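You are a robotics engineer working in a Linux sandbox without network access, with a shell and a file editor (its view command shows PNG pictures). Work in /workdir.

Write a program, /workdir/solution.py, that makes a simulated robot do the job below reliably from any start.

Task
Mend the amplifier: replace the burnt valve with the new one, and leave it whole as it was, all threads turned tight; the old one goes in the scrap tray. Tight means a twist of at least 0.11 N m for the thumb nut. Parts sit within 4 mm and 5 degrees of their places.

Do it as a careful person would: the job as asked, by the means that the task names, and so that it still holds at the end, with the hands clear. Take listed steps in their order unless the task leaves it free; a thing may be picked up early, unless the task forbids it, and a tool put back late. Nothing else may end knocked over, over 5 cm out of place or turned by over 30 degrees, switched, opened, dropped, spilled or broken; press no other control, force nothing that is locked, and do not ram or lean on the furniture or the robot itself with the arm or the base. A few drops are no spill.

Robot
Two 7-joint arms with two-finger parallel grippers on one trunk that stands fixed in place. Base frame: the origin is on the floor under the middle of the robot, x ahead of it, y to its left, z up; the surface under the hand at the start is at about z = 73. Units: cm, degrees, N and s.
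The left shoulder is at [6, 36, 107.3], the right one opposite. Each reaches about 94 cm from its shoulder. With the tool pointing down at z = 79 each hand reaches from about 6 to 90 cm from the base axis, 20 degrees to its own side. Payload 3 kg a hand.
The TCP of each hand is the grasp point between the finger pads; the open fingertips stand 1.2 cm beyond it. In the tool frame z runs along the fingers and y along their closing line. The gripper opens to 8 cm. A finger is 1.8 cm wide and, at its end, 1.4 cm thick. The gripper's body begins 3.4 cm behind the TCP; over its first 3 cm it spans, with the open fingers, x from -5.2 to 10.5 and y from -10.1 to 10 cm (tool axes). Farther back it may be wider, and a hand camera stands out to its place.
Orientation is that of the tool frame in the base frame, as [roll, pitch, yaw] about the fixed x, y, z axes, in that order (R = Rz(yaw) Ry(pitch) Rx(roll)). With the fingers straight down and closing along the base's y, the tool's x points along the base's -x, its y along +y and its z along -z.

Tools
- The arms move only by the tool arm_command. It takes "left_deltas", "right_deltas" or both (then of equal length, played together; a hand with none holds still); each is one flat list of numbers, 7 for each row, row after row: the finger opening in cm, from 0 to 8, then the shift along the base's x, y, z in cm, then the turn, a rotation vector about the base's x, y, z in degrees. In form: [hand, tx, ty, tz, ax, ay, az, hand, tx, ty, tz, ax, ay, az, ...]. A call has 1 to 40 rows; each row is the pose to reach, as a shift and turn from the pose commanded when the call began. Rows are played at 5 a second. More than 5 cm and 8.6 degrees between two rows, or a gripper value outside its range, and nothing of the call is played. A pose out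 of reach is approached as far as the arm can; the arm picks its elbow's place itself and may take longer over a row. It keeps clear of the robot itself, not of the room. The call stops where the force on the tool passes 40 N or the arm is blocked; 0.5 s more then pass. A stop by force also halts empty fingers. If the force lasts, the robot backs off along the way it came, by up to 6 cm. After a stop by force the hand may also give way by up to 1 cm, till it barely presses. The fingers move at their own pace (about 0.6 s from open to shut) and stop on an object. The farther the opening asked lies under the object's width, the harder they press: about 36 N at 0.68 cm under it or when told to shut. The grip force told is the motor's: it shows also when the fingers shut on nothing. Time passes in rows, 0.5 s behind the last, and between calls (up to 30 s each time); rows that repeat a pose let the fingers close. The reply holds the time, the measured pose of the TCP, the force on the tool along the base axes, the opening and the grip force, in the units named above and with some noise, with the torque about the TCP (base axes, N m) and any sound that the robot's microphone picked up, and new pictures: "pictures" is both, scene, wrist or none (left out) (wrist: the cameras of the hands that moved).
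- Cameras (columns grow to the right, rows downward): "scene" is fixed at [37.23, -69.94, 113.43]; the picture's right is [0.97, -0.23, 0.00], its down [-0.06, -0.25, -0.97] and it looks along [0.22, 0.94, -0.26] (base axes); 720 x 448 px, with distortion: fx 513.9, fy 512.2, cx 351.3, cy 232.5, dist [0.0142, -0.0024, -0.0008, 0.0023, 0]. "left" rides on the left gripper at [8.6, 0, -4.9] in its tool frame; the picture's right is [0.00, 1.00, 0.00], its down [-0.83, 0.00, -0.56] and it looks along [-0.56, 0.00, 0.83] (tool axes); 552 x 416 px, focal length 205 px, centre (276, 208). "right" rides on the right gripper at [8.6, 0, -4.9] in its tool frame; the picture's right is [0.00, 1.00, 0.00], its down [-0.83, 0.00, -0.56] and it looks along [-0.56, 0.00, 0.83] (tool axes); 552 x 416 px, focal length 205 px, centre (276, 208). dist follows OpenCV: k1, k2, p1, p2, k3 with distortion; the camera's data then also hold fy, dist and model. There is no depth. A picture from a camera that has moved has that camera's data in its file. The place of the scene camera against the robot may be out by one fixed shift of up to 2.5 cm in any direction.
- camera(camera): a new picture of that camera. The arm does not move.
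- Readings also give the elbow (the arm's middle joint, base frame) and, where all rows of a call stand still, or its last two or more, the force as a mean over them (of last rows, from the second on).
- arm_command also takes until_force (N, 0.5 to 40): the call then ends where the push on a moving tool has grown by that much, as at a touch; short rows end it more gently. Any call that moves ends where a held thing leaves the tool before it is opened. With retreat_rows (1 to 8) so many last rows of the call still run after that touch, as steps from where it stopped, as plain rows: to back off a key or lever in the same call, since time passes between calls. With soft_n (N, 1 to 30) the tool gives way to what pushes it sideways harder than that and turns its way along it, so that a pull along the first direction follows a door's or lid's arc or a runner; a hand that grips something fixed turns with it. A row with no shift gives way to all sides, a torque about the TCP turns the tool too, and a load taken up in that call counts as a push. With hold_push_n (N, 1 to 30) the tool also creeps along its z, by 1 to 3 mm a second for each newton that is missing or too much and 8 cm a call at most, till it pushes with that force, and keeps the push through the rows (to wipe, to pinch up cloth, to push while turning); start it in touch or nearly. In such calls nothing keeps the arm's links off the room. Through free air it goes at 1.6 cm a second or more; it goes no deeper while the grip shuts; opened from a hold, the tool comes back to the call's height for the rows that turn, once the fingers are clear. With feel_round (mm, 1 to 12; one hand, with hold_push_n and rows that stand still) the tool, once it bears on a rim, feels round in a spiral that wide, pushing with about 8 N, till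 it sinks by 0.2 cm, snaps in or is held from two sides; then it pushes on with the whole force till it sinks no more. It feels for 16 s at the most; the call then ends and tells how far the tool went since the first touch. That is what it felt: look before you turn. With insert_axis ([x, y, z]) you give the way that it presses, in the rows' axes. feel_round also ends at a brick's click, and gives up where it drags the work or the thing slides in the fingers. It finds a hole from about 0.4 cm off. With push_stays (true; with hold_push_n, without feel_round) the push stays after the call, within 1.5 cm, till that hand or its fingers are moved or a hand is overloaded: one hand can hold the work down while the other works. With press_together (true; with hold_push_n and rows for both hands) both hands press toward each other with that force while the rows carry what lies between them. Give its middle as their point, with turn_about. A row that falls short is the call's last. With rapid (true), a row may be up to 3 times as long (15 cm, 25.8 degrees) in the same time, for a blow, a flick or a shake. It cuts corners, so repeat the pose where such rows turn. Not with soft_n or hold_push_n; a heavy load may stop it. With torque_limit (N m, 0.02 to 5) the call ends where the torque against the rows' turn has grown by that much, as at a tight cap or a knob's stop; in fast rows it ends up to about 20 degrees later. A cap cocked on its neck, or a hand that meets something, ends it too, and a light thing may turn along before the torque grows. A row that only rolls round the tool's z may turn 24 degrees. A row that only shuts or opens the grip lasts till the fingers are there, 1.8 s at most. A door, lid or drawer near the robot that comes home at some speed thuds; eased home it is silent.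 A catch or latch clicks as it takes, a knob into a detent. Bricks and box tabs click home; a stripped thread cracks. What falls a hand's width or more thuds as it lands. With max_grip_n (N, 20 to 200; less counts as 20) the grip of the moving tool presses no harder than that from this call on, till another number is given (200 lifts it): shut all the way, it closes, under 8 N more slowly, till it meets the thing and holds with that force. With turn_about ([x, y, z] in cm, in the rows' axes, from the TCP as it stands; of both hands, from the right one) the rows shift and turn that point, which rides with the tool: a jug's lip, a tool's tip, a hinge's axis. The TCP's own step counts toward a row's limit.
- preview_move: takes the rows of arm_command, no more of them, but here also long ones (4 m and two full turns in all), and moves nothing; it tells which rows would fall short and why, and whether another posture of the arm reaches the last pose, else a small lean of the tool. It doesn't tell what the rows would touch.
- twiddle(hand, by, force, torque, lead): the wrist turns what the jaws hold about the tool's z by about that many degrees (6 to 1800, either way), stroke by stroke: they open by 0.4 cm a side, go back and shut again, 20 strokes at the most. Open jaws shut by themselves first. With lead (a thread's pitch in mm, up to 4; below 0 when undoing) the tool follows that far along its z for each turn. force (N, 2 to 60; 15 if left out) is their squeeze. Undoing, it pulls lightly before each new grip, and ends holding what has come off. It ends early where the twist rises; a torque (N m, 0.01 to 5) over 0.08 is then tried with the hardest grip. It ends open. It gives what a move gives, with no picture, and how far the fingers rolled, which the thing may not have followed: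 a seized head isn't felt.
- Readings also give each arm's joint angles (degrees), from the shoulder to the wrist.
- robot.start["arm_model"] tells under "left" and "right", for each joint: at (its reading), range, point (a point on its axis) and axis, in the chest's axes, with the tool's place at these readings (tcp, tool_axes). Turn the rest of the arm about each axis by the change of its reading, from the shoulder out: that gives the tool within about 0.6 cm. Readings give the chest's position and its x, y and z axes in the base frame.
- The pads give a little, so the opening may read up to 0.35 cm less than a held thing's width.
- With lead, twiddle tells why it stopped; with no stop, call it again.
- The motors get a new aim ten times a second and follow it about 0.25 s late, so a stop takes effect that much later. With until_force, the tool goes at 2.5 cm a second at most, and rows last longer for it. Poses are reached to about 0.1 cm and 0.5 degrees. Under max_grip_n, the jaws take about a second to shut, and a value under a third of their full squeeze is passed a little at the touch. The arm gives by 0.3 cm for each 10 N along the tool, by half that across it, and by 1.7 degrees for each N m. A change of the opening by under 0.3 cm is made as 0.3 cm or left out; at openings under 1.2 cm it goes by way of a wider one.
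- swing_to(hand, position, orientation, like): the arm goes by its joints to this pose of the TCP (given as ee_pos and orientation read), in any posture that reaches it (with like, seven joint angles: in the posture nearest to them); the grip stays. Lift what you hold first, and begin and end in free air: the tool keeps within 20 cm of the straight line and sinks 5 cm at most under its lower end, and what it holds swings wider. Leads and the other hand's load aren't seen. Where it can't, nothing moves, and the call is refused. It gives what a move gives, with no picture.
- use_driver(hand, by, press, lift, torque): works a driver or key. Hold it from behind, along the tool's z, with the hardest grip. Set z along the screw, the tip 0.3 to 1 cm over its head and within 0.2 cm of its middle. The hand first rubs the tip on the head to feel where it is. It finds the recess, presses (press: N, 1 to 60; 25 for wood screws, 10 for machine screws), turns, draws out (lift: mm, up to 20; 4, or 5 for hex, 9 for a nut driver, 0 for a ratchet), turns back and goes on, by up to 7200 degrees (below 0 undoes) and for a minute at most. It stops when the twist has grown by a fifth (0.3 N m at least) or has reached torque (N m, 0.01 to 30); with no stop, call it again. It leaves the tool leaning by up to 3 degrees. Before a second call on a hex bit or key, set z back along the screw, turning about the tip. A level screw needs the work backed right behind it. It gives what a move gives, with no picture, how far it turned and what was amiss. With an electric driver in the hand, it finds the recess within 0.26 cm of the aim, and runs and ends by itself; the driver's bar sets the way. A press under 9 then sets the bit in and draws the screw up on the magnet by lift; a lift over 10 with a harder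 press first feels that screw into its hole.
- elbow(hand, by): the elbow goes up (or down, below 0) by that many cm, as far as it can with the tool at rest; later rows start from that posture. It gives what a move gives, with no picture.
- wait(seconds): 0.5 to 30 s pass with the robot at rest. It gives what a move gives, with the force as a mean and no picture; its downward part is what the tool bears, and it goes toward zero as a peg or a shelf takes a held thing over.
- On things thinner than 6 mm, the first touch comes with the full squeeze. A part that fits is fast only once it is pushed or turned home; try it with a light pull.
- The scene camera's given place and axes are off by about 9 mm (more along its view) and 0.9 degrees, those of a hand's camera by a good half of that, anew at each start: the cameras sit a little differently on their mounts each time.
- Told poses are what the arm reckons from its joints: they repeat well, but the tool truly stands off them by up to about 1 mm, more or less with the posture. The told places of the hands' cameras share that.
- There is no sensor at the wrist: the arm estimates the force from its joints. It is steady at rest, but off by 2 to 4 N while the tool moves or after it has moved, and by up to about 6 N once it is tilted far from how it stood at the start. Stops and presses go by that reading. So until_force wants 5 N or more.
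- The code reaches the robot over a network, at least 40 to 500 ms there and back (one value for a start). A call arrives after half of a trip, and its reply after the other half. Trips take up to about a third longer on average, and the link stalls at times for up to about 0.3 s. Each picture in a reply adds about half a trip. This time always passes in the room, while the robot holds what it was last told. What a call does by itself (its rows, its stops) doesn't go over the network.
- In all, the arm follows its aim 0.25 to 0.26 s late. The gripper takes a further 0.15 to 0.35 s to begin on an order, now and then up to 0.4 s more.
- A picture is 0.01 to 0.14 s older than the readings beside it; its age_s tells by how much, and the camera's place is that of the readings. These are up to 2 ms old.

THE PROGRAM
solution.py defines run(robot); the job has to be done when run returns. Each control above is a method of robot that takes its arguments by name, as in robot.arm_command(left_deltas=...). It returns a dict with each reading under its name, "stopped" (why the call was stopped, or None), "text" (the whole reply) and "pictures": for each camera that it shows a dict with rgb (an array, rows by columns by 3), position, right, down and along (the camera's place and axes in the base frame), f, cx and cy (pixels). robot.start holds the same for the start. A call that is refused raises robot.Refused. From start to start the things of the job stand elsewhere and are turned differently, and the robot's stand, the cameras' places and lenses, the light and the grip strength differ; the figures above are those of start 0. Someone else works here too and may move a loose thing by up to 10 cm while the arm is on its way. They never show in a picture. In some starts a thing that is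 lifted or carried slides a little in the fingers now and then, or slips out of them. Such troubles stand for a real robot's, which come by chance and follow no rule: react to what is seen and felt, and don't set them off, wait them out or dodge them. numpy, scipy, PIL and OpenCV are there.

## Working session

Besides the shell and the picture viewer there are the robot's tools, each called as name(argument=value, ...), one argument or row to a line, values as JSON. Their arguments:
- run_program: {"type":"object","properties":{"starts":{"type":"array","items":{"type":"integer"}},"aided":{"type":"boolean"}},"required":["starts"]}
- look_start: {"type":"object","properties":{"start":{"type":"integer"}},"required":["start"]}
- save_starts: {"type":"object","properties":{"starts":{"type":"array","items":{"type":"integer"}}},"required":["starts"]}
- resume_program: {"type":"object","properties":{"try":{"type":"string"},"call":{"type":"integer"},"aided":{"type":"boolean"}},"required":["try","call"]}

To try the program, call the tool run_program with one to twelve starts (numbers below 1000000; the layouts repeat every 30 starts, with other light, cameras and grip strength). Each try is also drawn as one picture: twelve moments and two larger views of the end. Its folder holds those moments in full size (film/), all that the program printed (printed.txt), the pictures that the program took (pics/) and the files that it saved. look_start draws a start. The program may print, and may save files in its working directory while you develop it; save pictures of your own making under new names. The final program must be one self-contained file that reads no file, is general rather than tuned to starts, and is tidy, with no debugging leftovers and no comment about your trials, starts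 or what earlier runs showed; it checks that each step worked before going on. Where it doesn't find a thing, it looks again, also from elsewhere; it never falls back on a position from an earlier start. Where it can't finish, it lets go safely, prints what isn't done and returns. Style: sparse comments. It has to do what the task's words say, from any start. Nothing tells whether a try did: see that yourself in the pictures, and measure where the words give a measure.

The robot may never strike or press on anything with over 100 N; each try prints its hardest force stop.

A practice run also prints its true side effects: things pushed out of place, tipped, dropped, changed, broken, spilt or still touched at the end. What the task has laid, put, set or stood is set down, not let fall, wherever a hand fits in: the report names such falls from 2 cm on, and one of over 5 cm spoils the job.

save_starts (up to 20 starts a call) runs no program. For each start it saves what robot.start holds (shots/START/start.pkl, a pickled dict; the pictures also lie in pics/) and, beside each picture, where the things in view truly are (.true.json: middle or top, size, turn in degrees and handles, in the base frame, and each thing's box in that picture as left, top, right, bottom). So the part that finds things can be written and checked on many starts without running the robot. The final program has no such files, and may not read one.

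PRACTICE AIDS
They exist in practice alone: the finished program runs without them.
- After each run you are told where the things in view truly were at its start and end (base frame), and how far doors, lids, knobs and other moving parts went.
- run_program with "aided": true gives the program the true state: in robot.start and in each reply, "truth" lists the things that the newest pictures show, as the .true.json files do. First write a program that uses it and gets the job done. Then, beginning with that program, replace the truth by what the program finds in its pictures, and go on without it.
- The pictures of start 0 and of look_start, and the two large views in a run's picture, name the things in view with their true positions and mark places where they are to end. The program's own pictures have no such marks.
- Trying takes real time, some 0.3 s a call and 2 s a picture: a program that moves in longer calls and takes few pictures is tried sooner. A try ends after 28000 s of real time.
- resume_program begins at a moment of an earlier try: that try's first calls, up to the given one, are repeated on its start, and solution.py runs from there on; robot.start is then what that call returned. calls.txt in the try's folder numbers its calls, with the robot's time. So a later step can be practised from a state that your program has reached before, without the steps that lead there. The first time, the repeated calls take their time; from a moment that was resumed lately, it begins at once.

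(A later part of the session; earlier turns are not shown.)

```bash
cd /workdir && sed -n 300,560p src/job.py; cat src/dev.py; cat ev.py rs.py data.py b.sh
```

```text
        axis = arm.amp.at(*nut.seat[:2])
        arm.travel(level(axis, ABOVE), arm.stroke_start(1, axis), 2.8)
        if not NUT.spot(arm.look(), axis, 0.7, PLATE):
            nut.fitted, nut.near = False, axis
            raise Setback("a thumb nut is not on its stud")
        arm.go(level(axis, 92), step=1.5)
        arm.trim()
        arm.reach_down(90.3)
        arm.strokes(11, 1, axis)
        arm.grip(Load(nut, NUT))
        if arm.touch(arm.aim[2] + 1.5, 8.0, 0.3) is not None:
            arm.release(2.8)
            raise Setback("a thumb nut is still on its thread")
        nut.fitted = False
        return arm

    def put_back(self, part):
        """Lower the damper or the cage on to its seat, probing round where it stands on something."""
        if not part.fitted:
            self.check_amp(part.arm)
        arm = self.fetch(part)
        x, y, yaw, floor = part.seat
        home = Sighting(arm.load.look, Place(arm.amp.at(x, y), arm.amp.yaw + yaw), floor, 1)
        pos, rot = arm.load.hand_for(home.pose)
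        arm.travel(level(pos, arm.rise()), rot)
        self.check_hold(arm)
        pos, rot = arm.load.hand_for(home.pose)
        arm.go(level(pos, arm.aim[2]), rot)
        arm.trim()
        for offset in PROBES:
            arm.go(level(pos + offset, arm.aim[2]))
            touched = arm.touch(pos[2] - 0.7, step=0.4)
            if touched is None or touched < pos[2] + 0.3:
                break
            arm.go(level(arm.aim, touched + 0.7))
        if touched is None or touched > pos[2] + 0.3:
            raise Setback(f"the {part.name} did not find its seat")
        arm.release(arm.load.grasp.opening)
        part.fitted, part.yaw = True, home.place.yaw
        arm.go(arm.aim + 7 * UP, step=1.5)
        seen = home.again(arm.look())
        if not seen or differ(seen.pose, home.pose, 0.35, 3.5):
            raise Setback(f"the {part.name} does not sit in its place")

    def screw_on(self, nut):
        arm = nut.arm
        self.check_amp(arm)
        axis = arm.amp.at(*nut.seat[:2])
        if nut.fitted:
            arm.travel(level(axis, 92), arm.stroke_start(-1, axis), 2.8)
            arm.reach_down(90.72)
        else:
            self.set_on_stud(self.fetch(nut), axis)
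        arm.strokes(11, -1, axis)
        arm.release(2.8)
        arm.go(level(axis, 90.3), arm.facing(axis, -15))
        reply = arm.read(self.robot.twiddle(hand=arm.side, by=400, force=60, torque=0.17, lead=0.8), anew=True)
        arm.release(2.8)
        arm.go(level(axis, 92.4), step=1.5)
        arm.release(0.0)
        touched = arm.touch(90.9, step=0.2)
        arm.rise()
        if touched is None or touched < 91.25:
            nut.fitted = False
            raise Setback("a thumb nut is not on its stud")
        if touched > 91.65:
            self.take_off(nut)
            raise Setback("a thumb nut has not run down its stud")
        if "stopped:" not in reply["text"].partition("fingers rolled")[2]:
            raise Setback("a thumb nut does not feel tight")

    def set_on_stud(self, arm, axis):
        nut = arm.load.part
        arm.travel(level(axis, 94), arm.stroke_start(-1, axis))
        if self.check_hold(arm):
            raise Setback("a thumb nut has slid in the fingers")
        arm.go(level(axis, 92), step=1.0)
        arm.trim()
        touched = arm.touch(90.45, step=0.15)
        if touched is not None and touched > 91.05:
            arm.play([(arm.opening, arm.aim, arm.aim_rot)] * 3, hold_push_n=8, feel_round=5)
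            touched = arm.pos[2]
        if touched is None or touched > 91.05:
            raise Setback("a thumb nut did not find its stud")
        arm.release(2.8)
        nut.fitted, nut.near = True, level(axis, PLATE + 1)
        arm.go(level(axis, 90.72))

    # The valves

    def pass_to_right(self):
        """Hand a valve from the left hand, which holds it from above, to the right, which takes its base."""
        top, side = self.left, self.right
        part = top.load.part
        self.use(top).travel(MEETING, upright(0))
        side.opening = 5.0
        side.go(BASE_GRIP - 12 * Y, SIDEWAYS)
        try:
            side.go(BASE_GRIP - 5 * Y, step=2.0)
            if side.move(BASE_GRIP, step=0.5, until_force=8):
                raise Setback(f"the right hand met the {part.name} too early")
            side.grip(Load(part, part.look))
            top.release(4.4)
            top.go(MEETING + 7 * UP, step=1.5)
            top.rest()
        finally:
            self.part_hands()
        return side

    def pass_to_left(self):
        top, side = self.left, self.right
        side.travel(BASE_GRIP - 12 * Y, upright(90))
        side.go(BASE_GRIP - 6 * Y, SIDEWAYS)
        side.go(BASE_GRIP)
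        try:
            top.travel(MEETING + 7 * UP, upright(0), 4.6)
            top.go(MEETING + 3.8 * UP)
            top.reach_down(MEETING[2])
            top.grip(Load(side.load.part, STANDING_VALVE))
            side.release(4.6)
        finally:
            if not top.load:
                top.go(MEETING + 7 * UP, step=1.5)
                top.rest()
            self.part_hands()
        side.rest()

    def part_hands(self):
        self.right.go(BASE_GRIP - 9 * Y, step=1.5)
        self.right.go(BASE_GRIP - 28 * Y, upright(90))

    def unplug(self, burnt):
        arm = self.left
        view = self.check_amp(arm)
        caps = {y: view.sample(view.rgb.mean(2), view.project(arm.amp.at(0, y, 87.5) + VALVE_CAP)) for y in SOCKETS}
        milky = [y for y, cap in caps.items() if np.ptp(np.percentile(cap, (10, 90))) < 0.3 * np.median(cap)]
        if self.socket is None:
            if len(milky) != 1:
                raise Setback("the burnt valve cannot be told from the sound one")
            self.socket = milky[0]
        arm.travel(arm.amp.at(0, self.socket, 90), upright(arm.amp.yaw - 90), 4.4)
        arm.trim()
        arm.reach_down(85.55)
        arm.grip(Load(burnt, STANDING_VALVE))
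        if arm.move(level(arm.aim, 88), step=0.3):
            arm.release(4.4)
            raise Setback("the burnt valve does not come out")
        burnt.fitted = False
        arm.rise()

    def scrap(self, burnt):
        if burnt.fitted:
            self.unplug(burnt)
            self.pass_to_right()
        elif self.scrapped():
            return
        else:
            self.fetch(burnt)
        arm, _, tray = self.find(self.tray)
        walls = [Block(tray.place, (-6.25, 6.25), (side * 3.95, side * 4.25), 76.2) for side in (1, -1)]
        walls += [Block(tray.place, (side * 5.95, side * 6.25), (-4.25, 4.25), 76.2) for side in (1, -1)]
        obstacles, opening = walls + self.blocks(arm, burnt), arm.load.grasp.width + 0.8

        def laid(way):
            flip, skew, roll, dx, dy, lift = way
            return tray.place.pose(75 + lift) @ frame([dx, dy, 0], spin(UP, flip + skew) @ spin(X, roll) @ LYING)

        def merit(way):
            pos, rot = arm.load.hand_for(laid(way))
            room = clearance(obstacles, carry(frame(pos, rot), hand(opening)))
            return min(room, 0.6) - np.abs(way) @ [0, 0.004, 0.008, 0.05, 0.02, 0.2] - arm.strain(pos, rot)

        pose = laid(max(product((0, 180), (0, -10, 10), (0, -10, 10), (0, -1, 1), (0, -0.5, 0.5), (0, 0.6, 1.2)), key=merit))
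        pos, rot = arm.load.hand_for(pose)
        arm.travel(pos + 4.5 * UP, rot)
        if not tray.again(arm.look().cut_off(carry(arm.pose @ arm.load.pose, burnt.body))):
            raise Setback("the scrap tray is no longer where it was seen")
        touched = arm.touch(pos[2] - 0.3, step=0.3)
        if touched is not None and touched > pos[2] + 1.0:
            raise Setback("the burnt valve met the tray's rim")
        arm.release(opening)
        burnt.near = pose[:3, 3]
        arm.go(pos + 5 * UP, step=1.2)
        if not self.scrapped():
            raise Setback("the burnt valve is not seen in the tray")

    def scrapped(self):
        _, view, tray = self.find(self.tray)
        yaws = tray.place.yaw + np.add.outer((0, 180), np.arange(-40, 41, 10)).ravel()
        return search(view, BURNT.marks[:2], level(tray.pos, 75), 2, 0.5, yaws)[1] > 0.68

    def plug_in(self, valve):
        arm = self.left
        self.check_amp(arm)
        axis, rot = arm.amp.at(0, self.socket), upright(arm.amp.yaw - 90)
        if not valve.fitted:
            self.fetch(valve)
            self.pass_to_left()
            arm.travel(level(axis, 89), rot)
            arm.trim()
            self.find_socket(arm, axis)
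            arm.release(4.4)
            valve.fitted = True
            arm.go(level(axis, arm.aim[2]))
        else:
            arm.travel(level(axis, 90), rot, 4.4)
        arm.reach_down(85.7)
        try:
            arm.grip(Load(valve, STANDING_VALVE))
        except Setback:
            valve.fitted, valve.near = False, axis
            raise
        arm.load, arm.sounds = None, ""
        for force in (25, 36):
            if "snap" not in arm.sounds:
                arm.move(level(arm.aim, 84.6), step=0.15, until_force=force)
                arm.go(level(arm.aim, 85.6))
        arm.release(4.4)
        arm.go(level(axis, 91), step=1.5)
        if "snap" not in arm.sounds:
            arm.release(0.0)
            touched = arm.touch(88.2)
            arm.move(level(axis, 87.6), step=0.15, until_force=36)
            arm.go(level(axis, 91))
            if "snap" not in arm.sounds and (touched is None or touched > 88.85):
                raise Setback("the new valve has not snapped home")

    def find_socket(self, arm, axis):
        """Probe with the held valve till its spigot drops into the socket."""
        heights = []
        for offset in PROBES:
            arm.go(level(axis + offset, arm.aim[2]))
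            heights.append(arm.touch(85.0))
            if heights[-1] is None:
                raise Setback("the new valve did not meet its socket")
            if heights[-1] < max(86.2, max(heights) - 0.6):
                return
            arm.go(level(arm.aim, heights[-1] + 1.4))
            if heights[-1] > heights[0] + 0.6:
                arm.go(level(axis, arm.aim[2]))
                arm.touch(85.0)
                return
        raise Setback("the new valve did not find its socket")


def run(robot):
    job = Job(robot)
    steps = job.steps()
    while steps and job.attempt(*steps[0][1:]):
        del steps[0]
    clear = job.attempt(job.finish)
    undone = [name for name, *_ in steps] + ["get the hands empty and clear"] * (not clear)
    print("Not done: " + "; ".join(undone) if undone else "The amplifier is mended.")


# ---- development logging ----
import json, time, traceback, builtins, pickle, sys
LOG = open('log.txt', 'w'); META = open('meta.jsonl', 'w')
class D: t = 0.0; n = 0; truth = []; calls = 0; job = None; pv = 0; step = -1
def log(*a): builtins.print(f'{D.t:6.0f} c{D.calls}', *a, file=LOG, flush=True)
def print(*a): log('PRINT', *a); builtins.print(f'{D.t:.0f}', *a)
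def r1(x, k=2): return np.round(np.array(x, float), k).tolist()
def tru(name, p):
    name = {'new valve': 'valve'}.get(name, name)
    T = [t for t in D.truth if t['name'] == name and 'centre' in t]
    return min(T, key=lambda t: norm(np.array(t['centre']) - p)) if T else None
class Spy:
    def __init__(s, robot):
        s.r = robot; s.start = dict(robot.start); s.Refused = robot.Refused
        if 'STATES' in globals():
            P = dict(rgb=np.zeros((8, 8, 3), np.uint8), position=np.zeros(3), right=X, down=Y, along=UP); s.start['pictures'] = dict(left=P, right=P)
    def __getattr__(s, name):
        def call(**k):
            D.calls += 1
            try: r = getattr(s.r, name)(**k)
            except s.Refused as e: log('REFUSED', name, str(e)[:200]); raise
            D.t = r.get('time_s', D.t)
            side = k.get('hand') or ('left' if 'left_deltas' in k else 'right')
            heard = [l for l in r['text'].split('\n') if l.startswith('heard')]
            if heard: log('  ', heard)
            if r.get('stopped'): log('   stop', side, r.get(side + '_ee_pos'), r['stopped'][r['stopped'].find(':') + 2:][:70].replace('the force on the tool changed by as much as was asked; the commanded p', 'touch'))
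            if name == 'twiddle': log('   twiddle', r['text'][r['text'].find('fingers rolled'):].replace('\n', '; ')[:150], r[side + '_ee_pos'])
            if name == 'preview_move' and (D.pv < 2 or 'every row' not in r['text']): D.pv += 1; log('   preview', r['text'][:400].replace('\n', '; '), sorted(r) if D.pv == 1 else '')
            if name in ('swing_to',): log('   ', name, k)
            if name == 'camera':
                D.n += 1; D.truth = r.get('truth', [])
                A = getattr(D.job, k['camera'], None)
                if A:
                    f = sys._getframe(1); tag = []
                    while f and len(tag) < 3:
                        if f.f_code.co_name not in ('look', 'w', 'call'): tag.append(f.f_code.co_name)
                        f = f.f_back
                    builtins.print(json.dumps(dict(n=D.n, call=D.calls, tag='<'.join(tag), side=A.side, pos=A.pos.tolist(), rot=A.rot.tolist(), gap=A.gap, mount=A.mount.tolist(),
                        amp=A.amp and [*A.amp.xy, A.amp.yaw], load=A.load and A.load.part.name, lpose=A.load and A.load.pose.tolist(), fitted=[p.fitted for p in D.job.nuts + [D.job.cage]], truth=D.truth)), file=META, flush=True)
            return r
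        return call
def wrap_fn(cls, name, after=None, before=None):
    old = getattr(cls, name)
    def w(self, *a, **k):
        try: before and before(self, *a, **k)
        except Exception as e: log('LOGBUG', name, repr(e))
        out = old(self, *a, **k)
        try: after and after(self, out, *a, **k)
        except Exception as e: log('LOGBUG', name, repr(e))
        return out
    setattr(cls, name, w)
def lname(look): return next((k for k, v in globals().items() if v is look), '?')
def said(name, seen):
    if not seen: return 'none'
    t = tru(name, seen.pos)
    s = f'{lname(seen.look)} {r1(seen.pos)} yaw {seen.place.yaw:.1f} share {seen.share:.2f}'
    return s + (f" | err {r1(seen.pos[:2] - t['centre'][:2])} z {t['centre'][2]} yaw {t['yaw']} tilt {t['tilt']}" if t else '')
NAMES = dict(CAGE='valve cage', DAMPER='valve damper', TRAY='scrap tray', VALVE='valve', BURNT='burnt valve')
def parts(j): return j.nuts + [j.cage, j.damper, j.burnt, j.valve, j.tray]
def pl(p): return p and [*map(float, p.xy), p.yaw]
def state(j):
    S = dict(call=D.calls, t=D.t, step=D.step, socket=j.socket, arms=[[A.mount.tolist(), pl(A.amp), A.opening] for A in (j.left, j.right)],
             parts=[[p.fitted, None if p.near is None else list(map(float, p.near)), pl(p.berth), float(p.yaw)] for p in parts(j)])
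    with open('state.jsonl', 'a') as f: f.write(json.dumps(S) + '\n')
def restore(j, S):
    P = lambda x: x and Place(x, x[2])
    j.socket = S['socket']; D.step = S['step'] - 1
    for A, (m, a, o) in zip((j.left, j.right), S['arms']): A.mount, A.amp, A.opening = np.array(m), P(a), o
    for p, (f, n, b, y) in zip(parts(j), S['parts']): p.fitted, p.near, p.berth, p.yaw = f, n and np.array(n), P(b), y
    steps = j.steps()[S['step']:]; j.steps = lambda: steps
def at_step(j, step, *w):
    D.step += 1; log('STEP', D.step, *[getattr(x, 'name', getattr(x, 'side', '')) for x in w]); state(j)
wrap_fn(Job, 'attempt', before=at_step)
wrap_fn(Job, 'settle', after=lambda j, o: state(j))
wrap_fn(Job, 'calibrate', after=lambda j, o, A: log('  mount', r1(A.mount), 'amp', r1([*A.amp.xy, A.amp.yaw]), (tru('valve cage', 0) or {}).get('centre')))
wrap_fn(Job, 'find', after=lambda j, o, p: log(f'  #{D.n} find', o[0].side, said(p.name, o[2])))
wrap_fn(Job, 'inspect', after=lambda j, o, *a: log(f'  #{D.n} inspect', [L is o.look for L in RESTING_NUTS].index(True), said('thumb nut', o)))
wrap_fn(Job, 'free_place', after=lambda j, o, A, l: log(f'  #{D.n} berth', r1(o.xy, 1), o.yaw))
wrap_fn(Sighting, 'again', after=lambda s, o, v: log(f'  #{D.n} again', said(NAMES.get(lname(s.look), 'thumb nut'), o)))
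def after_hold(j, o, A):
    l = A.load
    if not l or not l.look.slack: return
    t = tru(l.part.name, A.pos)
    ang = lambda P: round(float(np.degrees(np.arctan2(P[0, 2], -P[2, 2]))), 1)
    log(f'  #{D.n} hold', 'SLID' if o else '', 'pose', r1(l.pose[:3, 3]), ang(l.pose), 'now', D.held is not None and (r1((inv(A.pose) @ D.held)[:3, 3]), ang(inv(A.pose) @ D.held)),
        *(['| true', r1(A.rot.T @ (t['centre'] - A.pos)), 'tilt', t['tilt']] if t else []))
wrap_fn(Look, 'held', after=lambda s, o, v, p: setattr(D, 'held', o))
wrap_fn(Job, 'check_hold', after=after_hold)
def after_move(A, o, *a, **k):
    if not o and differ(A.pose, frame(A.aim, A.aim_rot), 0.3, 1.2): log('   resid', A.side, r1(A.pos - A.aim), r1(Rotation.from_matrix(A.rot @ A.aim_rot.T).as_rotvec(degrees=True), 1), r1(A.aim, 0), 'q7', A.roll)
wrap_fn(Arm, 'move', after=after_move)
wrap_fn(Arm, 'touch', after=lambda A, o, *a, **k: o is None and sys._getframe(2).f_code.co_name not in ('reach_down', 'unscrew') and log('   no touch', r1(A.pos)))
wrap_fn(Arm, 'release', before=lambda A, o: sys._getframe(2).f_code.co_name == 'grip' and log('  bad grip', A.gap))
wrap_fn(Arm, 'grip', after=lambda A, o, l: log('  grip', A.side, l.part.name, A.gap, r1(A.pos), 'handy' if l.grasp.handy else (r1(l.grasp.pose[:3, 3], 1), l.grasp.tip)))
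_search = search
def search(view, marks, *a, **k):
    out = _search(view, marks, *a, **k)
    f = sys._getframe(1).f_code.co_name
    if f in ('check_amp', 'rough_amp'): log(f'  #{D.n}', f, r1(out[0].xy - a[0][:2]), round(out[0].yaw, 1), 'alike', round(out[1], 2))
    return out
_run = run
def run(robot):
    init = Job.__init__
    def new(self, r):
        D.job = self; init(self, r)
        if 'STATES' in globals():
            S = STATES[min(STATES, key=lambda t: abs(t - r.start['time_s']))]; D.calls = S['call']; D.t = r.start['time_s']; restore(self, S)
    Job.__init__ = new
    try: (globals().get('experiment') or _run)(Spy(robot))
    except Exception: log(traceback.format_exc()); builtins.print(traceback.format_exc()[-150:])
    log('END', 'cpu', round(time.process_time()))
import runpy,sys,time
from data import *
from mont import mont
G={}
exec(''.join(open(f'src/{f}.py').read() for f in ('core','room','see','things','arm','job')),G)
globals().update({k:v for k,v in G.items() if not k.startswith('__')})
def tr(m,name): return [t for t in m['truth'] if t['name']==name]
def view_of(m):
    P=pic(m); mt=np.array(m['mount']) if 'mount' in m else np.load(f"{m['run']}/mount_{m['side']}.npy")
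    if norm(mt[:3])<4: mt=mt+np.r_[camera_axes(P)@(np.array(P['position'])-m['pos']),0,0,0]
    return View(P,np.array(m['pos']),mt)
def draw(view,parts,centre,w=60,size=280,col=(0,0,255)):
    u=view.project(np.array(centre,float)); s=size/w
    im=cv2.warpAffine(view.picture['rgb'][...,::-1],np.array([[s,0,size/2-s*u[0]],[0,s,size/2-s*u[1]]]),(size,size),flags=cv2.INTER_CUBIC)
    for p in parts:
        h=cv2.convexHull(np.float32((view.project(p)-u)*s+size/2)); cv2.polylines(im,[np.int32(h*16)],True,col,1,cv2.LINE_AA,4)
    return im
# python3 rs.py RUN:CALL [RUN:CALL ...] [extra.py] -> builds dev solution resuming from the logged state(s); picked by sim time
import sys,json,os,re
out={}; extra=''
for a in sys.argv[1:]:
    if a.endswith('.py'): extra=open(a).read(); continue
    run,call=a.split(':')
    S=[s for s in map(json.loads,open(f'runs/{run}/state.jsonl')) if s['call']==int(call)][-1]
    t=S.get('t') or float([l for l in open(f'runs/{run}/log.txt') if f' c{call} STEP' in l][0].split()[0])
    out[t]=S
open('v/state.py','w').write('\nSTATES = '+repr(out)+'\n'+extra)
os.system('./b.sh dev v/state.py')
import json,glob,numpy as np,cv2,os
def load(run):
    metas=[json.loads(l) for l in open(f'{run}/meta.jsonl')]
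    files=[f for f in sorted(glob.glob(f'{run}/pics/*.png'),key=lambda f:int(os.path.basename(f).split('_')[0])) if not os.path.basename(f).startswith('000') and 'scene' not in f]
    for m,f in zip(metas,files):
        assert m['side'] in f,(m,f)
        m['file']=f; m['run']=run
    return metas
def pic(m):
    P=json.load(open(m['file'].replace('.png','.json'))); P['rgb']=cv2.imread(m['file'])[...,::-1].copy(); return P
def show(run,ns,out='v/a.png',cols=3,scale=1.0):
    from mont import mont
    M={m['n']:m for m in load(run)}
    mont([M[n]['file'] for n in ns],out,cols,scale,[f"{n} {M[n]['tag']}" for n in ns])
if __name__=='__main__':
    import sys
    show('runs/'+sys.argv[1],[int(x) for x in sys.argv[4:]],cols=int(sys.argv[2]),scale=float(sys.argv[3]))
#!/bin/sh
# ./b.sh -> final ; ./b.sh dev [extra.py] -> with logging
cd /workdir; cat src/core.py src/room.py src/see.py src/things.py src/arm.py src/job.py > solution.py
if [ "$1" = dev ]; then cat src/dev.py $2 >> solution.py; fi
python3 -m py_compile solution.py && wc -l solution.py
```

```bash
cd /workdir && grep -n "STEP 9" -A60 runs/023_start10/log.txt | cut -c1-220 | head -70; echo; grep -n "STEP 9" -A70 runs/023_start25/log.txt | cut -c1-220 | head -50
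```

```text
60:   554 c231 STEP 9 new valve
61-   561 c234   #47 check_amp [-0.04, 0.0] -0.3 alike 0.78
62-   570 c239   #49 find right VALVE [58.7, -19.16, 74.55] yaw 262.6 share 0.67 | err [0.1, -0.06] z 74.5 yaw -177.0 tilt 92
63-   575 c243   #50 again VALVE [58.69, -19.03, 74.55] yaw 264.2 share 0.58 | err [0.09, 0.07] z 74.5 yaw -177.0 tilt 92
64-   576 c245   #51 again none
65-   576 c245 PRINT Setback: the new valve is no longer where it was seen
66-   591 c252   #52 check_amp [-0.06, 0.06] -0.3 alike 0.77
67-   598 c255   #53 find right VALVE [58.75, -19.13, 74.55] yaw 263.1 share 0.69 | err [0.15, -0.03] z 74.5 yaw -177.0 tilt 92
68-   603 c259   #54 again VALVE [58.7, -19.03, 74.55] yaw 264.1 share 0.59 | err [0.1, 0.07] z 74.5 yaw -177.0 tilt 92
69-   604 c261   #55 again none
70-   604 c261 PRINT Setback: the new valve is no longer where it was seen
71-   619 c268   #56 check_amp [-0.02, 0.02] -0.2 alike 0.77
72-   626 c271   #57 find right VALVE [58.71, -19.13, 74.55] yaw 263.0 share 0.68 | err [0.11, -0.03] z 74.5 yaw -177.0 tilt 92
73-   631 c275   #58 again VALVE [58.67, -19.04, 74.55] yaw 264.3 share 0.58 | err [0.07, 0.06] z 74.5 yaw -177.0 tilt 92
74-   632 c277   #59 again none
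75-   632 c277 PRINT Setback: the new valve is no longer where it was seen
76-   647 c284   #60 check_amp [-0.04, 0.02] -0.0 alike 0.78
77-   653 c287   #61 find right VALVE [58.7, -19.14, 74.55] yaw 262.7 share 0.71 | err [0.1, -0.04] z 74.5 yaw -177.0 tilt 92
78-   659 c291   #62 again VALVE [58.67, -19.03, 74.55] yaw 264.5 share 0.55 | err [0.07, 0.07] z 74.5 yaw -177.0 tilt 92
79-   660 c293   #63 again none
80-   660 c293 PRINT Setback: the new valve is no longer where it was seen
81-   675 c300   #64 check_amp [-0.06, 0.02] -0.2 alike 0.78
82-   681 c303   #65 find right VALVE [58.72, -19.17, 74.55] yaw 262.7 share 0.68 | err [0.12, -0.07] z 74.5 yaw -177.0 tilt 92
83-   687 c307   #66 again VALVE [58.68, -19.01, 74.55] yaw 264.1 share 0.59 | err [0.08, 0.09] z 74.5 yaw -177.0 tilt 92
84-   688 c309   #67 again none
85-   688 c309 PRINT Setback: the new valve is no longer where it was seen
86-   703 c316   #68 check_amp [-0.04, 0.04] -0.3 alike 0.78
87-   709 c319   #69 find right VALVE [58.72, -19.17, 74.55] yaw 262.9 share 0.70 | err [0.12, -0.07] z 74.5 yaw -177.0 tilt 92
88-   715 c323   #70 again VALVE [58.67, -19.03, 74.55] yaw 264.1 share 0.58 | err [0.07, 0.07] z 74.5 yaw -177.0 tilt 92
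89-   716 c325   #71 again none
90-   716 c325 PRINT Setback: the new valve is no longer where it was seen
91-   716 c325 STEP 10
92-   727 c330 PRINT Not done: plug the new valve in; put the damper back; put the cage back; turn a thumb nut tight; turn a thumb nut tight; turn a thumb nut tight; turn a thumb nut tight
93-   727 c330 END cpu 10

65:   588 c246 STEP 9 new valve
66-   595 c249   #51 check_amp [-0.02, 0.02] -0.0 alike 0.73
67-   604 c254   #53 find right VALVE [60.15, -12.69, 74.55] yaw 128.5 share 0.62 | err [0.05, 0.01] z 74.5 yaw -153.0 tilt 92
68-   610 c258   #54 again VALVE [60.05, -12.56, 74.55] yaw 128.0 share 0.53 | err [-0.05, 0.14] z 74.5 yaw -153.0 tilt 92
69-   611 c260   #55 again VALVE [60.19, -12.55, 74.55] yaw 126.9 share 0.53 | err [0.09, 0.15] z 74.5 yaw -153.0 tilt 92
70-   613 c261    stop right [61.34, -14.22, 77.45] touch
71-   613 c261 PRINT Setback: the fingers met something on their way down
72-   628 c268   #56 check_amp [-0.06, 0.02] -0.0 alike 0.74
73-   634 c271   #57 find right VALVE [60.14, -12.65, 74.55] yaw 128.6 share 0.59 | err [0.04, 0.05] z 74.5 yaw -153.0 tilt 92
74-   640 c275   #58 again VALVE [60.03, -12.57, 74.55] yaw 127.7 share 0.53 | err [-0.07, 0.13] z 74.5 yaw -153.0 tilt 92
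75-   642 c277   #59 again VALVE [60.17, -12.55, 74.55] yaw 126.9 share 0.51 | err [0.07, 0.15] z 74.5 yaw -153.0 tilt 92
76-   644 c278    stop right [61.38, -14.18, 77.41] touch
77-   644 c278 PRINT Setback: the fingers met something on their way down
78-   659 c285   #60 check_amp [-0.04, 0.02] -0.2 alike 0.74
79-   665 c288   #61 find right VALVE [60.17, -12.69, 74.55] yaw 128.4 share 0.65 | err [0.07, 0.01] z 74.5 yaw -153.0 tilt 92
80-   671 c292   #62 again VALVE [60.12, -12.65, 74.55] yaw 127.4 share 0.58 | err [0.02, 0.05] z 74.5 yaw -153.0 tilt 92
81-   673 c294   #63 again VALVE [60.14, -12.61, 74.55] yaw 127.5 share 0.52 | err [0.04, 0.09] z 74.5 yaw -153.0 tilt 92
82-   675 c296    stop right [61.45, -14.3, 77.44] touch
83-   675 c296 PRINT Setback: the fingers met something on their way down
84-   690 c303   #64 check_amp [-0.04, -0.02] -0.1 alike 0.74
85-   697 c306   #65 find right VALVE [60.12, -12.7, 74.55] yaw 128.4 share 0.65 | err [0.02, -0.0] z 74.5 yaw -153.0 tilt 92
86-   703 c310   #66 again VALVE [60.14, -12.69, 74.55] yaw 127.2 share 0.54 | err [0.04, 0.01] z 74.5 yaw -153.0 tilt 92
87-   705 c312   #67 again VALVE [60.11, -12.59, 74.55] yaw 127.4 share 0.56 | err [0.01, 0.11] z 74.5 yaw -153.0 tilt 92
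88-   707 c314    stop right [61.49, -14.28, 77.41] touch
89-   707 c314 PRINT Setback: the fingers met something on their way down
90-   722 c321   #68 check_amp [-0.04, 0.02] -0.2 alike 0.74
91-   729 c324   #69 find right VALVE [60.17, -12.69, 74.55] yaw 128.2 share 0.62 | err [0.07, 0.01] z 74.5 yaw -153.0 tilt 92
92-   735 c328   #70 again VALVE [60.13, -12.71, 74.55] yaw 127.6 share 0.57 | err [0.03, -0.01] z 74.5 yaw -153.0 tilt 92
93-   737 c330   #71 again VALVE [60.1, -12.6, 74.55] yaw 127.6 share 0.54 | err [-0.0, 0.1] z 74.5 yaw -153.0 tilt 92
94-   739 c332    stop right [61.5, -14.29, 77.4] touch
95-   739 c332 PRINT Setback: the fingers met something on their way down
96-   754 c339   #72 check_amp [-0.06, 0.02] -0.2 alike 0.74
97-   761 c342   #73 find right VALVE [60.12, -12.71, 74.55] yaw 128.3 share 0.62 | err [0.02, -0.01] z 74.5 yaw -153.0 tilt 92
98-   767 c346   #74 again VALVE [60.14, -12.7, 74.55] yaw 127.6 share 0.60 | err [0.04, 0.0] z 74.5 yaw -153.0 tilt 92
99-   769 c348   #75 again VALVE [60.12, -12.65, 74.55] yaw 127.6 share 0.51 | err [0.02, 0.05] z 74.5 yaw -153.0 tilt 92
100-   771 c350    stop right [61.49, -14.32, 77.44] touch
101-   771 c350 PRINT Setback: the fingers met something on their way down
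102-   771 c350 STEP 10
103-   783 c355 PRINT Not done: plug the new valve in; put the damper back; put the cage back; turn a thumb nut tight; turn a thumb nut tight; turn a thumb nut tight; turn a thumb nut tight
104-   783 c355 END cpu 12
```

```bash
cd /workdir && grep -n "STEP 8" -A90 runs/023_start19/log.txt | cut -c1-220 | head -100; echo; grep -n "STEP 12" -A200 runs/023_start1/log.txt | cut -c1-250 | tail -70
```

```text
66:   563 c254 STEP 8 burnt valve
67-   568 c257   #53 check_amp [-0.01, 0.02] 0.1 alike 0.71
68-   578 c262   grip left burnt valve 2.91 [58.61, -5.5, 85.51] ([0.0, 0.0, 6.6], 0.0)
69-   580 c263    ['heard: pop']
70-   595 c269   grip right burnt valve 3.06 [44.99, -0.01, 97.63] handy
71-   618 c282   #57 find right TRAY [46.2, -11.8, 76.2] yaw 88.9 share 0.99 | err [-0.0, -0.0] z 74.6 yaw 89.0 tilt 0
72-   624 c285   #58 again TRAY [46.13, -11.61, 76.2] yaw 89.0 share 0.67 | err [-0.07, 0.19] z 74.6 yaw 89.0 tilt 0
73-   628 c286    no touch [46.12, -14.89, 75.27]
74-   637 c291   #59 find right TRAY [45.88, -11.92, 76.2] yaw 87.4 share 0.93 | err [-0.02, -0.02] z 74.6 yaw 87.0 tilt 0
75-   637 c291 STEP 9 new valve
76-   643 c294   #60 check_amp [0.0, 0.0] 0.2 alike 0.74
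77-   652 c299   #62 find right VALVE [66.28, -23.65, 74.55] yaw 335.5 share 0.78 | err [0.08, -0.05] z 74.5 yaw 61.0 tilt 92
78-   656 c303   #63 again VALVE [66.47, -23.67, 74.55] yaw 334.0 share 0.67 | err [0.27, -0.07] z 74.5 yaw 61.0 tilt 92
79-   658 c305   #64 again VALVE [66.56, -23.76, 74.55] yaw 334.5 share 0.60 | err [0.36, -0.16] z 74.5 yaw 61.0 tilt 92
80-   663 c308   grip right new valve 2.82 [69.22, -25.03, 74.54] ([3.0, 0.0, 1.6], 0.0)
81-   670 c313   #65 berth [41.6, -30.0] 0.0
82-   679 c316    stop right [44.55, -30.02, 74.52] touch
83-   685 c321   #66 find right VALVE [41.26, -30.12, 74.55] yaw -0.5 share 0.68 | err [0.06, -0.02] z 74.5 yaw 87.0 tilt 92
84-   689 c325   #67 again VALVE [41.47, -30.06, 74.55] yaw -0.4 share 0.66 | err [0.27, 0.04] z 74.5 yaw 87.0 tilt 92
85-   690 c327   #68 again VALVE [41.38, -30.05, 74.55] yaw -0.7 share 0.54 | err [0.18, 0.05] z 74.5 yaw 87.0 tilt 92
86-   694 c329   grip right new valve 3.09 [39.34, -30.02, 74.55] handy
87-   715 c338   grip left new valve 2.82 [44.99, 0.04, 101.98] ([0.0, 0.0, 6.6], 0.0)
88-   735 c347    stop left [58.65, -5.46, 85.9] touch
89-   741 c351   grip left new valve 2.85 [58.72, -5.49, 85.89] ([0.0, 0.0, 6.6], 0.0)
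90-   744 c352    ['heard: snap']
91-   744 c352    stop left [58.67, -5.44, 85.78] touch
92-   748 c355    ['heard: pop']
93-   748 c355 STEP 10 valve damper
94-   752 c358   #69 check_amp [-0.23, 0.05] -1.1 alike 0.73
95-   755 c360   #70 find left DAMPER [42.6, 29.12, 74.5] yaw -0.0 share 1.00 | err [0.0, 0.12] z 73.7 yaw 0.0 tilt 0
96-   758 c364   #71 again DAMPER [42.58, 29.11, 74.5] yaw -0.2 share 0.95 | err [-0.02, 0.11] z 73.7 yaw 0.0 tilt 0
97-   760 c366   #72 again DAMPER [42.59, 29.15, 74.5] yaw -0.2 share 1.00 | err [-0.01, 0.15] z 73.7 yaw 0.0 tilt 0
98-   765 c369   grip left valve damper 3.96 [42.64, 29.05, 74.43] handy
99-   773 c373   #73 hold  pose [0.0, 0.0, -0.1] 0.0 now ([-0.01, 0.0, -0.03], 0.3) | true [-0.04, -0.06, 0.62] tilt 0
100-   781 c377    stop left [58.67, -2.73, 88.45] touch
101-   784 c380    stop left [58.98, -2.55, 88.87] touch
102-   788 c383    stop left [58.62, -2.47, 88.42] touch
103-   792 c386    stop left [58.54, -2.56, 87.89] touch
104-   795 c389   #74 again none
105-   795 c389 PRINT Setback: the valve damper does not sit in its place
106-   845 c417 PRINT Setback: the valve damper is not to be found
107-   895 c446 PRINT Setback: the valve damper is not to be found
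108-   944 c473 PRINT Setback: the valve damper is not to be found
109-   993 c500 PRINT Setback: the valve damper is not to be found
110-  1043 c527 PRINT Setback: the valve damper is not to be found
111-  1043 c527 STEP 11
112-  1050 c531 PRINT Not done: put the damper back; put the cage back; turn a thumb nut tight; turn a thumb nut tight; turn a thumb nut tight; turn a thumb nut tight
113-  1050 c531 END cpu 18

99:   734 c349 STEP 12 thumb nut
100-   737 c351   #68 check_amp [0.0, 0.0] -0.1 alike 0.78
101-   739 c353   #69 find left ANY_NUT [47.35, 32.69, 73.8] yaw 0.0 share 1.00 | err [-0.25, -0.01] z 73.6 yaw 146.0 tilt 0
102-   749 c360   #71 inspect 0 NUT [47.55, 32.69, 73.88] yaw 0.0 share 0.74 | err [-0.05, -0.01] z 73.6 yaw 146.0 tilt 0
103-   754 c365   #72 again NUT [47.57, 32.71, 73.88] yaw 0.0 share 0.96 | err [-0.03, 0.01] z 73.6 yaw 146.0 tilt 0
104-   755 c367   #73 again NUT [47.55, 32.71, 73.88] yaw 0.0 share 0.97 | err [-0.05, 0.01] z 73.6 yaw 146.0 tilt 0
105-   759 c369   grip left thumb nut 1.85 [47.6, 32.71, 74.39] handy
106-   768 c374   #74 hold  pose [0.0, 0.0, 0.54] 0.0 now ([0.12, -0.02, 0.47], 0.2) | true [0.09, -0.0, 0.67] tilt 0
107-   772 c376    stop left [60.8, 27.86, 91.16] touch
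108-   778 c377    stop left [60.77, 27.87, 90.73] it sank and bears again, or is held from two sides; the commanded pose
109-   866 c393    stop left [60.83, 27.76, 90.26] he twist at the wrist rose to the torque asked for
110-   866 c393    twiddle fingers rolled: 52.0; strokes: 2; stopped: the twist at the wrist rose to the torque asked for [60.83, 27.76, 90.26]
111-   872 c397    stop left [60.75, 27.83, 91.36] touch
112-   873 c398 STEP 13 thumb nut
113-   874 c400   #75 check_amp [0.0, -0.02] 0.1 alike 0.79
114-   877 c402   #76 find left ANY_NUT [47.49, 38.22, 73.8] yaw 0.0 share 1.00 | err [-0.21, -0.08] z 73.6 yaw -180.0 tilt 0
115-   885 c409   #78 inspect 0 NUT [47.69, 38.27, 73.88] yaw 0.0 share 0.72 | err [-0.01, -0.03] z 73.6 yaw -180.0 tilt 0
116-   890 c414   #79 again NUT [47.65, 38.27, 73.88] yaw 0.0 share 0.96 | err [-0.05, -0.03] z 73.6 yaw -180.0 tilt 0
117-   891 c416   #80 again NUT [47.66, 38.26, 73.88] yaw 0.0 share 0.97 | err [-0.04, -0.04] z 73.6 yaw -180.0 tilt 0
118-   896 c419   grip left thumb nut 1.85 [47.65, 38.32, 74.4] handy
119-   905 c424   #81 hold  pose [0.0, 0.0, 0.54] 0.0 now ([0.09, -0.02, 0.46], -0.2) | true [0.05, -0.03, 0.76] tilt 0
120-   910 c427    stop left [66.44, 27.75, 91.18] touch
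121-   916 c428    stop left [66.38, 27.77, 90.74] it sank and bears again, or is held from two sides; the commanded pose
122-  1001 c444    stop left [66.41, 27.77, 90.27] he twist at the wrist rose to the torque asked for
123-  1001 c444    twiddle fingers rolled: 1.0; strokes: 2; stopped: the twist at the wrist rose to the torque asked for [66.41, 27.77, 90.27]
124-  1007 c448    stop left [66.35, 27.89, 91.36] touch
125-  1008 c449 STEP 14 thumb nut
126-  1015 c452   #82 check_amp [-0.09, -0.06] 0.9 alike 0.77
127-  1017 c454   #83 find right ANY_NUT [47.17, 11.44, 73.8] yaw 0.0 share 1.00 | err [-0.33, -0.26] z 73.6 yaw 110.0 tilt 0
128-  1028 c461   #85 inspect 0 NUT [47.42, 11.54, 73.88] yaw 0.0 share 0.76 | err [-0.08, -0.16] z 73.6 yaw 110.0 tilt 0
129-  1034 c466   #86 again NUT [47.46, 11.56, 73.88] yaw 0.0 share 0.96 | err [-0.04, -0.14] z 73.6 yaw 110.0 tilt 0
130-  1035 c468   #87 again NUT [47.44, 11.56, 73.88] yaw 0.0 share 0.98 | err [-0.06, -0.14] z 73.6 yaw 110.0 tilt 0
131-  1039 c470   grip right thumb nut 1.88 [47.47, 11.57, 74.41] handy
132-  1045 c473    ['heard: thud']
133-  1045 c473    stop right [53.94, 10.89, 95.99] the held thing left the tool; the commanded pose is now the measured o
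134-  1045 c473 PRINT Setback: the thumb nut slipped out of the fingers
135-  1054 c478   #88 check_amp [-0.04, -0.07] 0.8 alike 0.76
136-  1065 c485   #91 find left ANY_NUT [92.42, 9.25, 73.8] yaw 0.0 share 0.97
137-  1067 c486    resid left [-9.57, 4.68, 0.67] [-0.0, -0.1, 110.2] [92.0, 9.0, 96.0] q7 -31.5
138-  1068 c487    resid left [-9.58, 4.59, 0.58] [0.1, -0.2, 109.2] [92.0, 9.0, 96.0] q7 -32.5
139-  1068 c487 PRINT Setback: the left hand did not get where it was sent
140-  1082 c493   #92 check_amp [-0.04, -0.08] 0.6 alike 0.78
141-  1090 c496   #93 find left ANY_NUT [92.54, 9.5, 73.8] yaw 0.0 share 0.97
142-  1093 c497    resid left [-9.93, 3.62, 0.67] [-0.0, 0.3, 109.8] [93.0, 9.0, 96.0] q7 -31.7
143-  1094 c498    resid left [-9.92, 3.65, 0.66] [-0.0, 0.3, 108.3] [93.0, 9.0, 96.0] q7 -33.1
144-  1094 c498 PRINT Setback: the left hand did not get where it was sent
145-  1108 c504   #94 check_amp [-0.06, -0.09] 1.1 alike 0.78
146-  1116 c507   #95 find left ANY_NUT [92.47, 9.4, 73.8] yaw 0.0 share 0.98
147-  1118 c508    resid left [-9.8, 3.84, 0.56] [-0.0, -0.0, 110.1] [92.0, 9.0, 96.0] q7 -31.8
148-  1119 c509    resid left [-9.8, 3.81, 0.52] [0.1, -0.2, 108.6] [92.0, 9.0, 96.0] q7 -33.0
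149-  1119 c509 PRINT Setback: the left hand did not get where it was sent
150-  1133 c515   #96 check_amp [-0.02, -0.06] 1.0 alike 0.76
151-  1141 c518   #97 find left ANY_NUT [92.4, 9.47, 73.8] yaw 0.0 share 0.99
152-  1144 c519    resid left [-9.66, 3.84, 0.69] [-0.3, 0.1, 110.3] [92.0, 9.0, 96.0] q7 -31.5
153-  1145 c520    resid left [-9.68, 3.85, 0.61] [-0.2, 0.2, 109.2] [92.0, 9.0, 96.0] q7 -32.4
154-  1145 c520 PRINT Setback: the left hand did not get where it was sent
155-  1159 c526   #98 check_amp [-0.02, -0.06] 0.7 alike 0.77
156-  1167 c529   #99 find left ANY_NUT [92.47, 9.59, 73.8] yaw 0.0 share 0.98
157-  1170 c530    resid left [-9.81, 3.61, 0.61] [-0.2, 0.2, 109.9] [92.0, 10.0, 96.0] q7 -32.5
158-  1170 c531    resid left [-9.78, 3.66, 0.6] [-0.1, 0.0, 109.0] [92.0, 10.0, 96.0] q7 -33.5
159-  1170 c531 PRINT Setback: the left hand did not get where it was sent
160-  1170 c531 STEP 15
161-  1180 c535 PRINT Not done: turn a thumb nut tight; turn a thumb nut tight
162-  1180 c535 END cpu 12
```

```bash
cd /workdir && sed -n 345,362p runs/023_start19/calls.txt | cut -c1-420; python3 data.py 023_start19 3 0.9 68 69 70 73 74 75; ls runs/023_start19 runs/023_start19/film
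```

```text
345 730.8 s arm_command
346 731.8 s arm_command
347 735.2 s arm_command
348 737.4 s arm_command
349 738.4 s arm_command
350 739.4 s arm_command
351 741.2 s arm_command
352 743.5 s arm_command
353 744.5 s arm_command
354 746.4 s arm_command
355 748.0 s arm_command
356 749.2 s arm_command
357 752.4 s arm_command
358 752.5 s camera
359 755.0 s arm_command
360 755.1 s camera
361 755.3 s preview_move
362 756.5 s arm_command
runs/023_start19:
calls.txt
film
film.png
log.txt
meta.jsonl
pics
printed.txt
solution.py
state.jsonl

runs/023_start19/film:
00_0s.png
01_43s.png
02_80s.png
03_117s.png
04_163s.png
05_231s.png
06_366s.png
07_505s.png
08_658s.png
09_769s.png
10_904s.png
11_1050s.png
```

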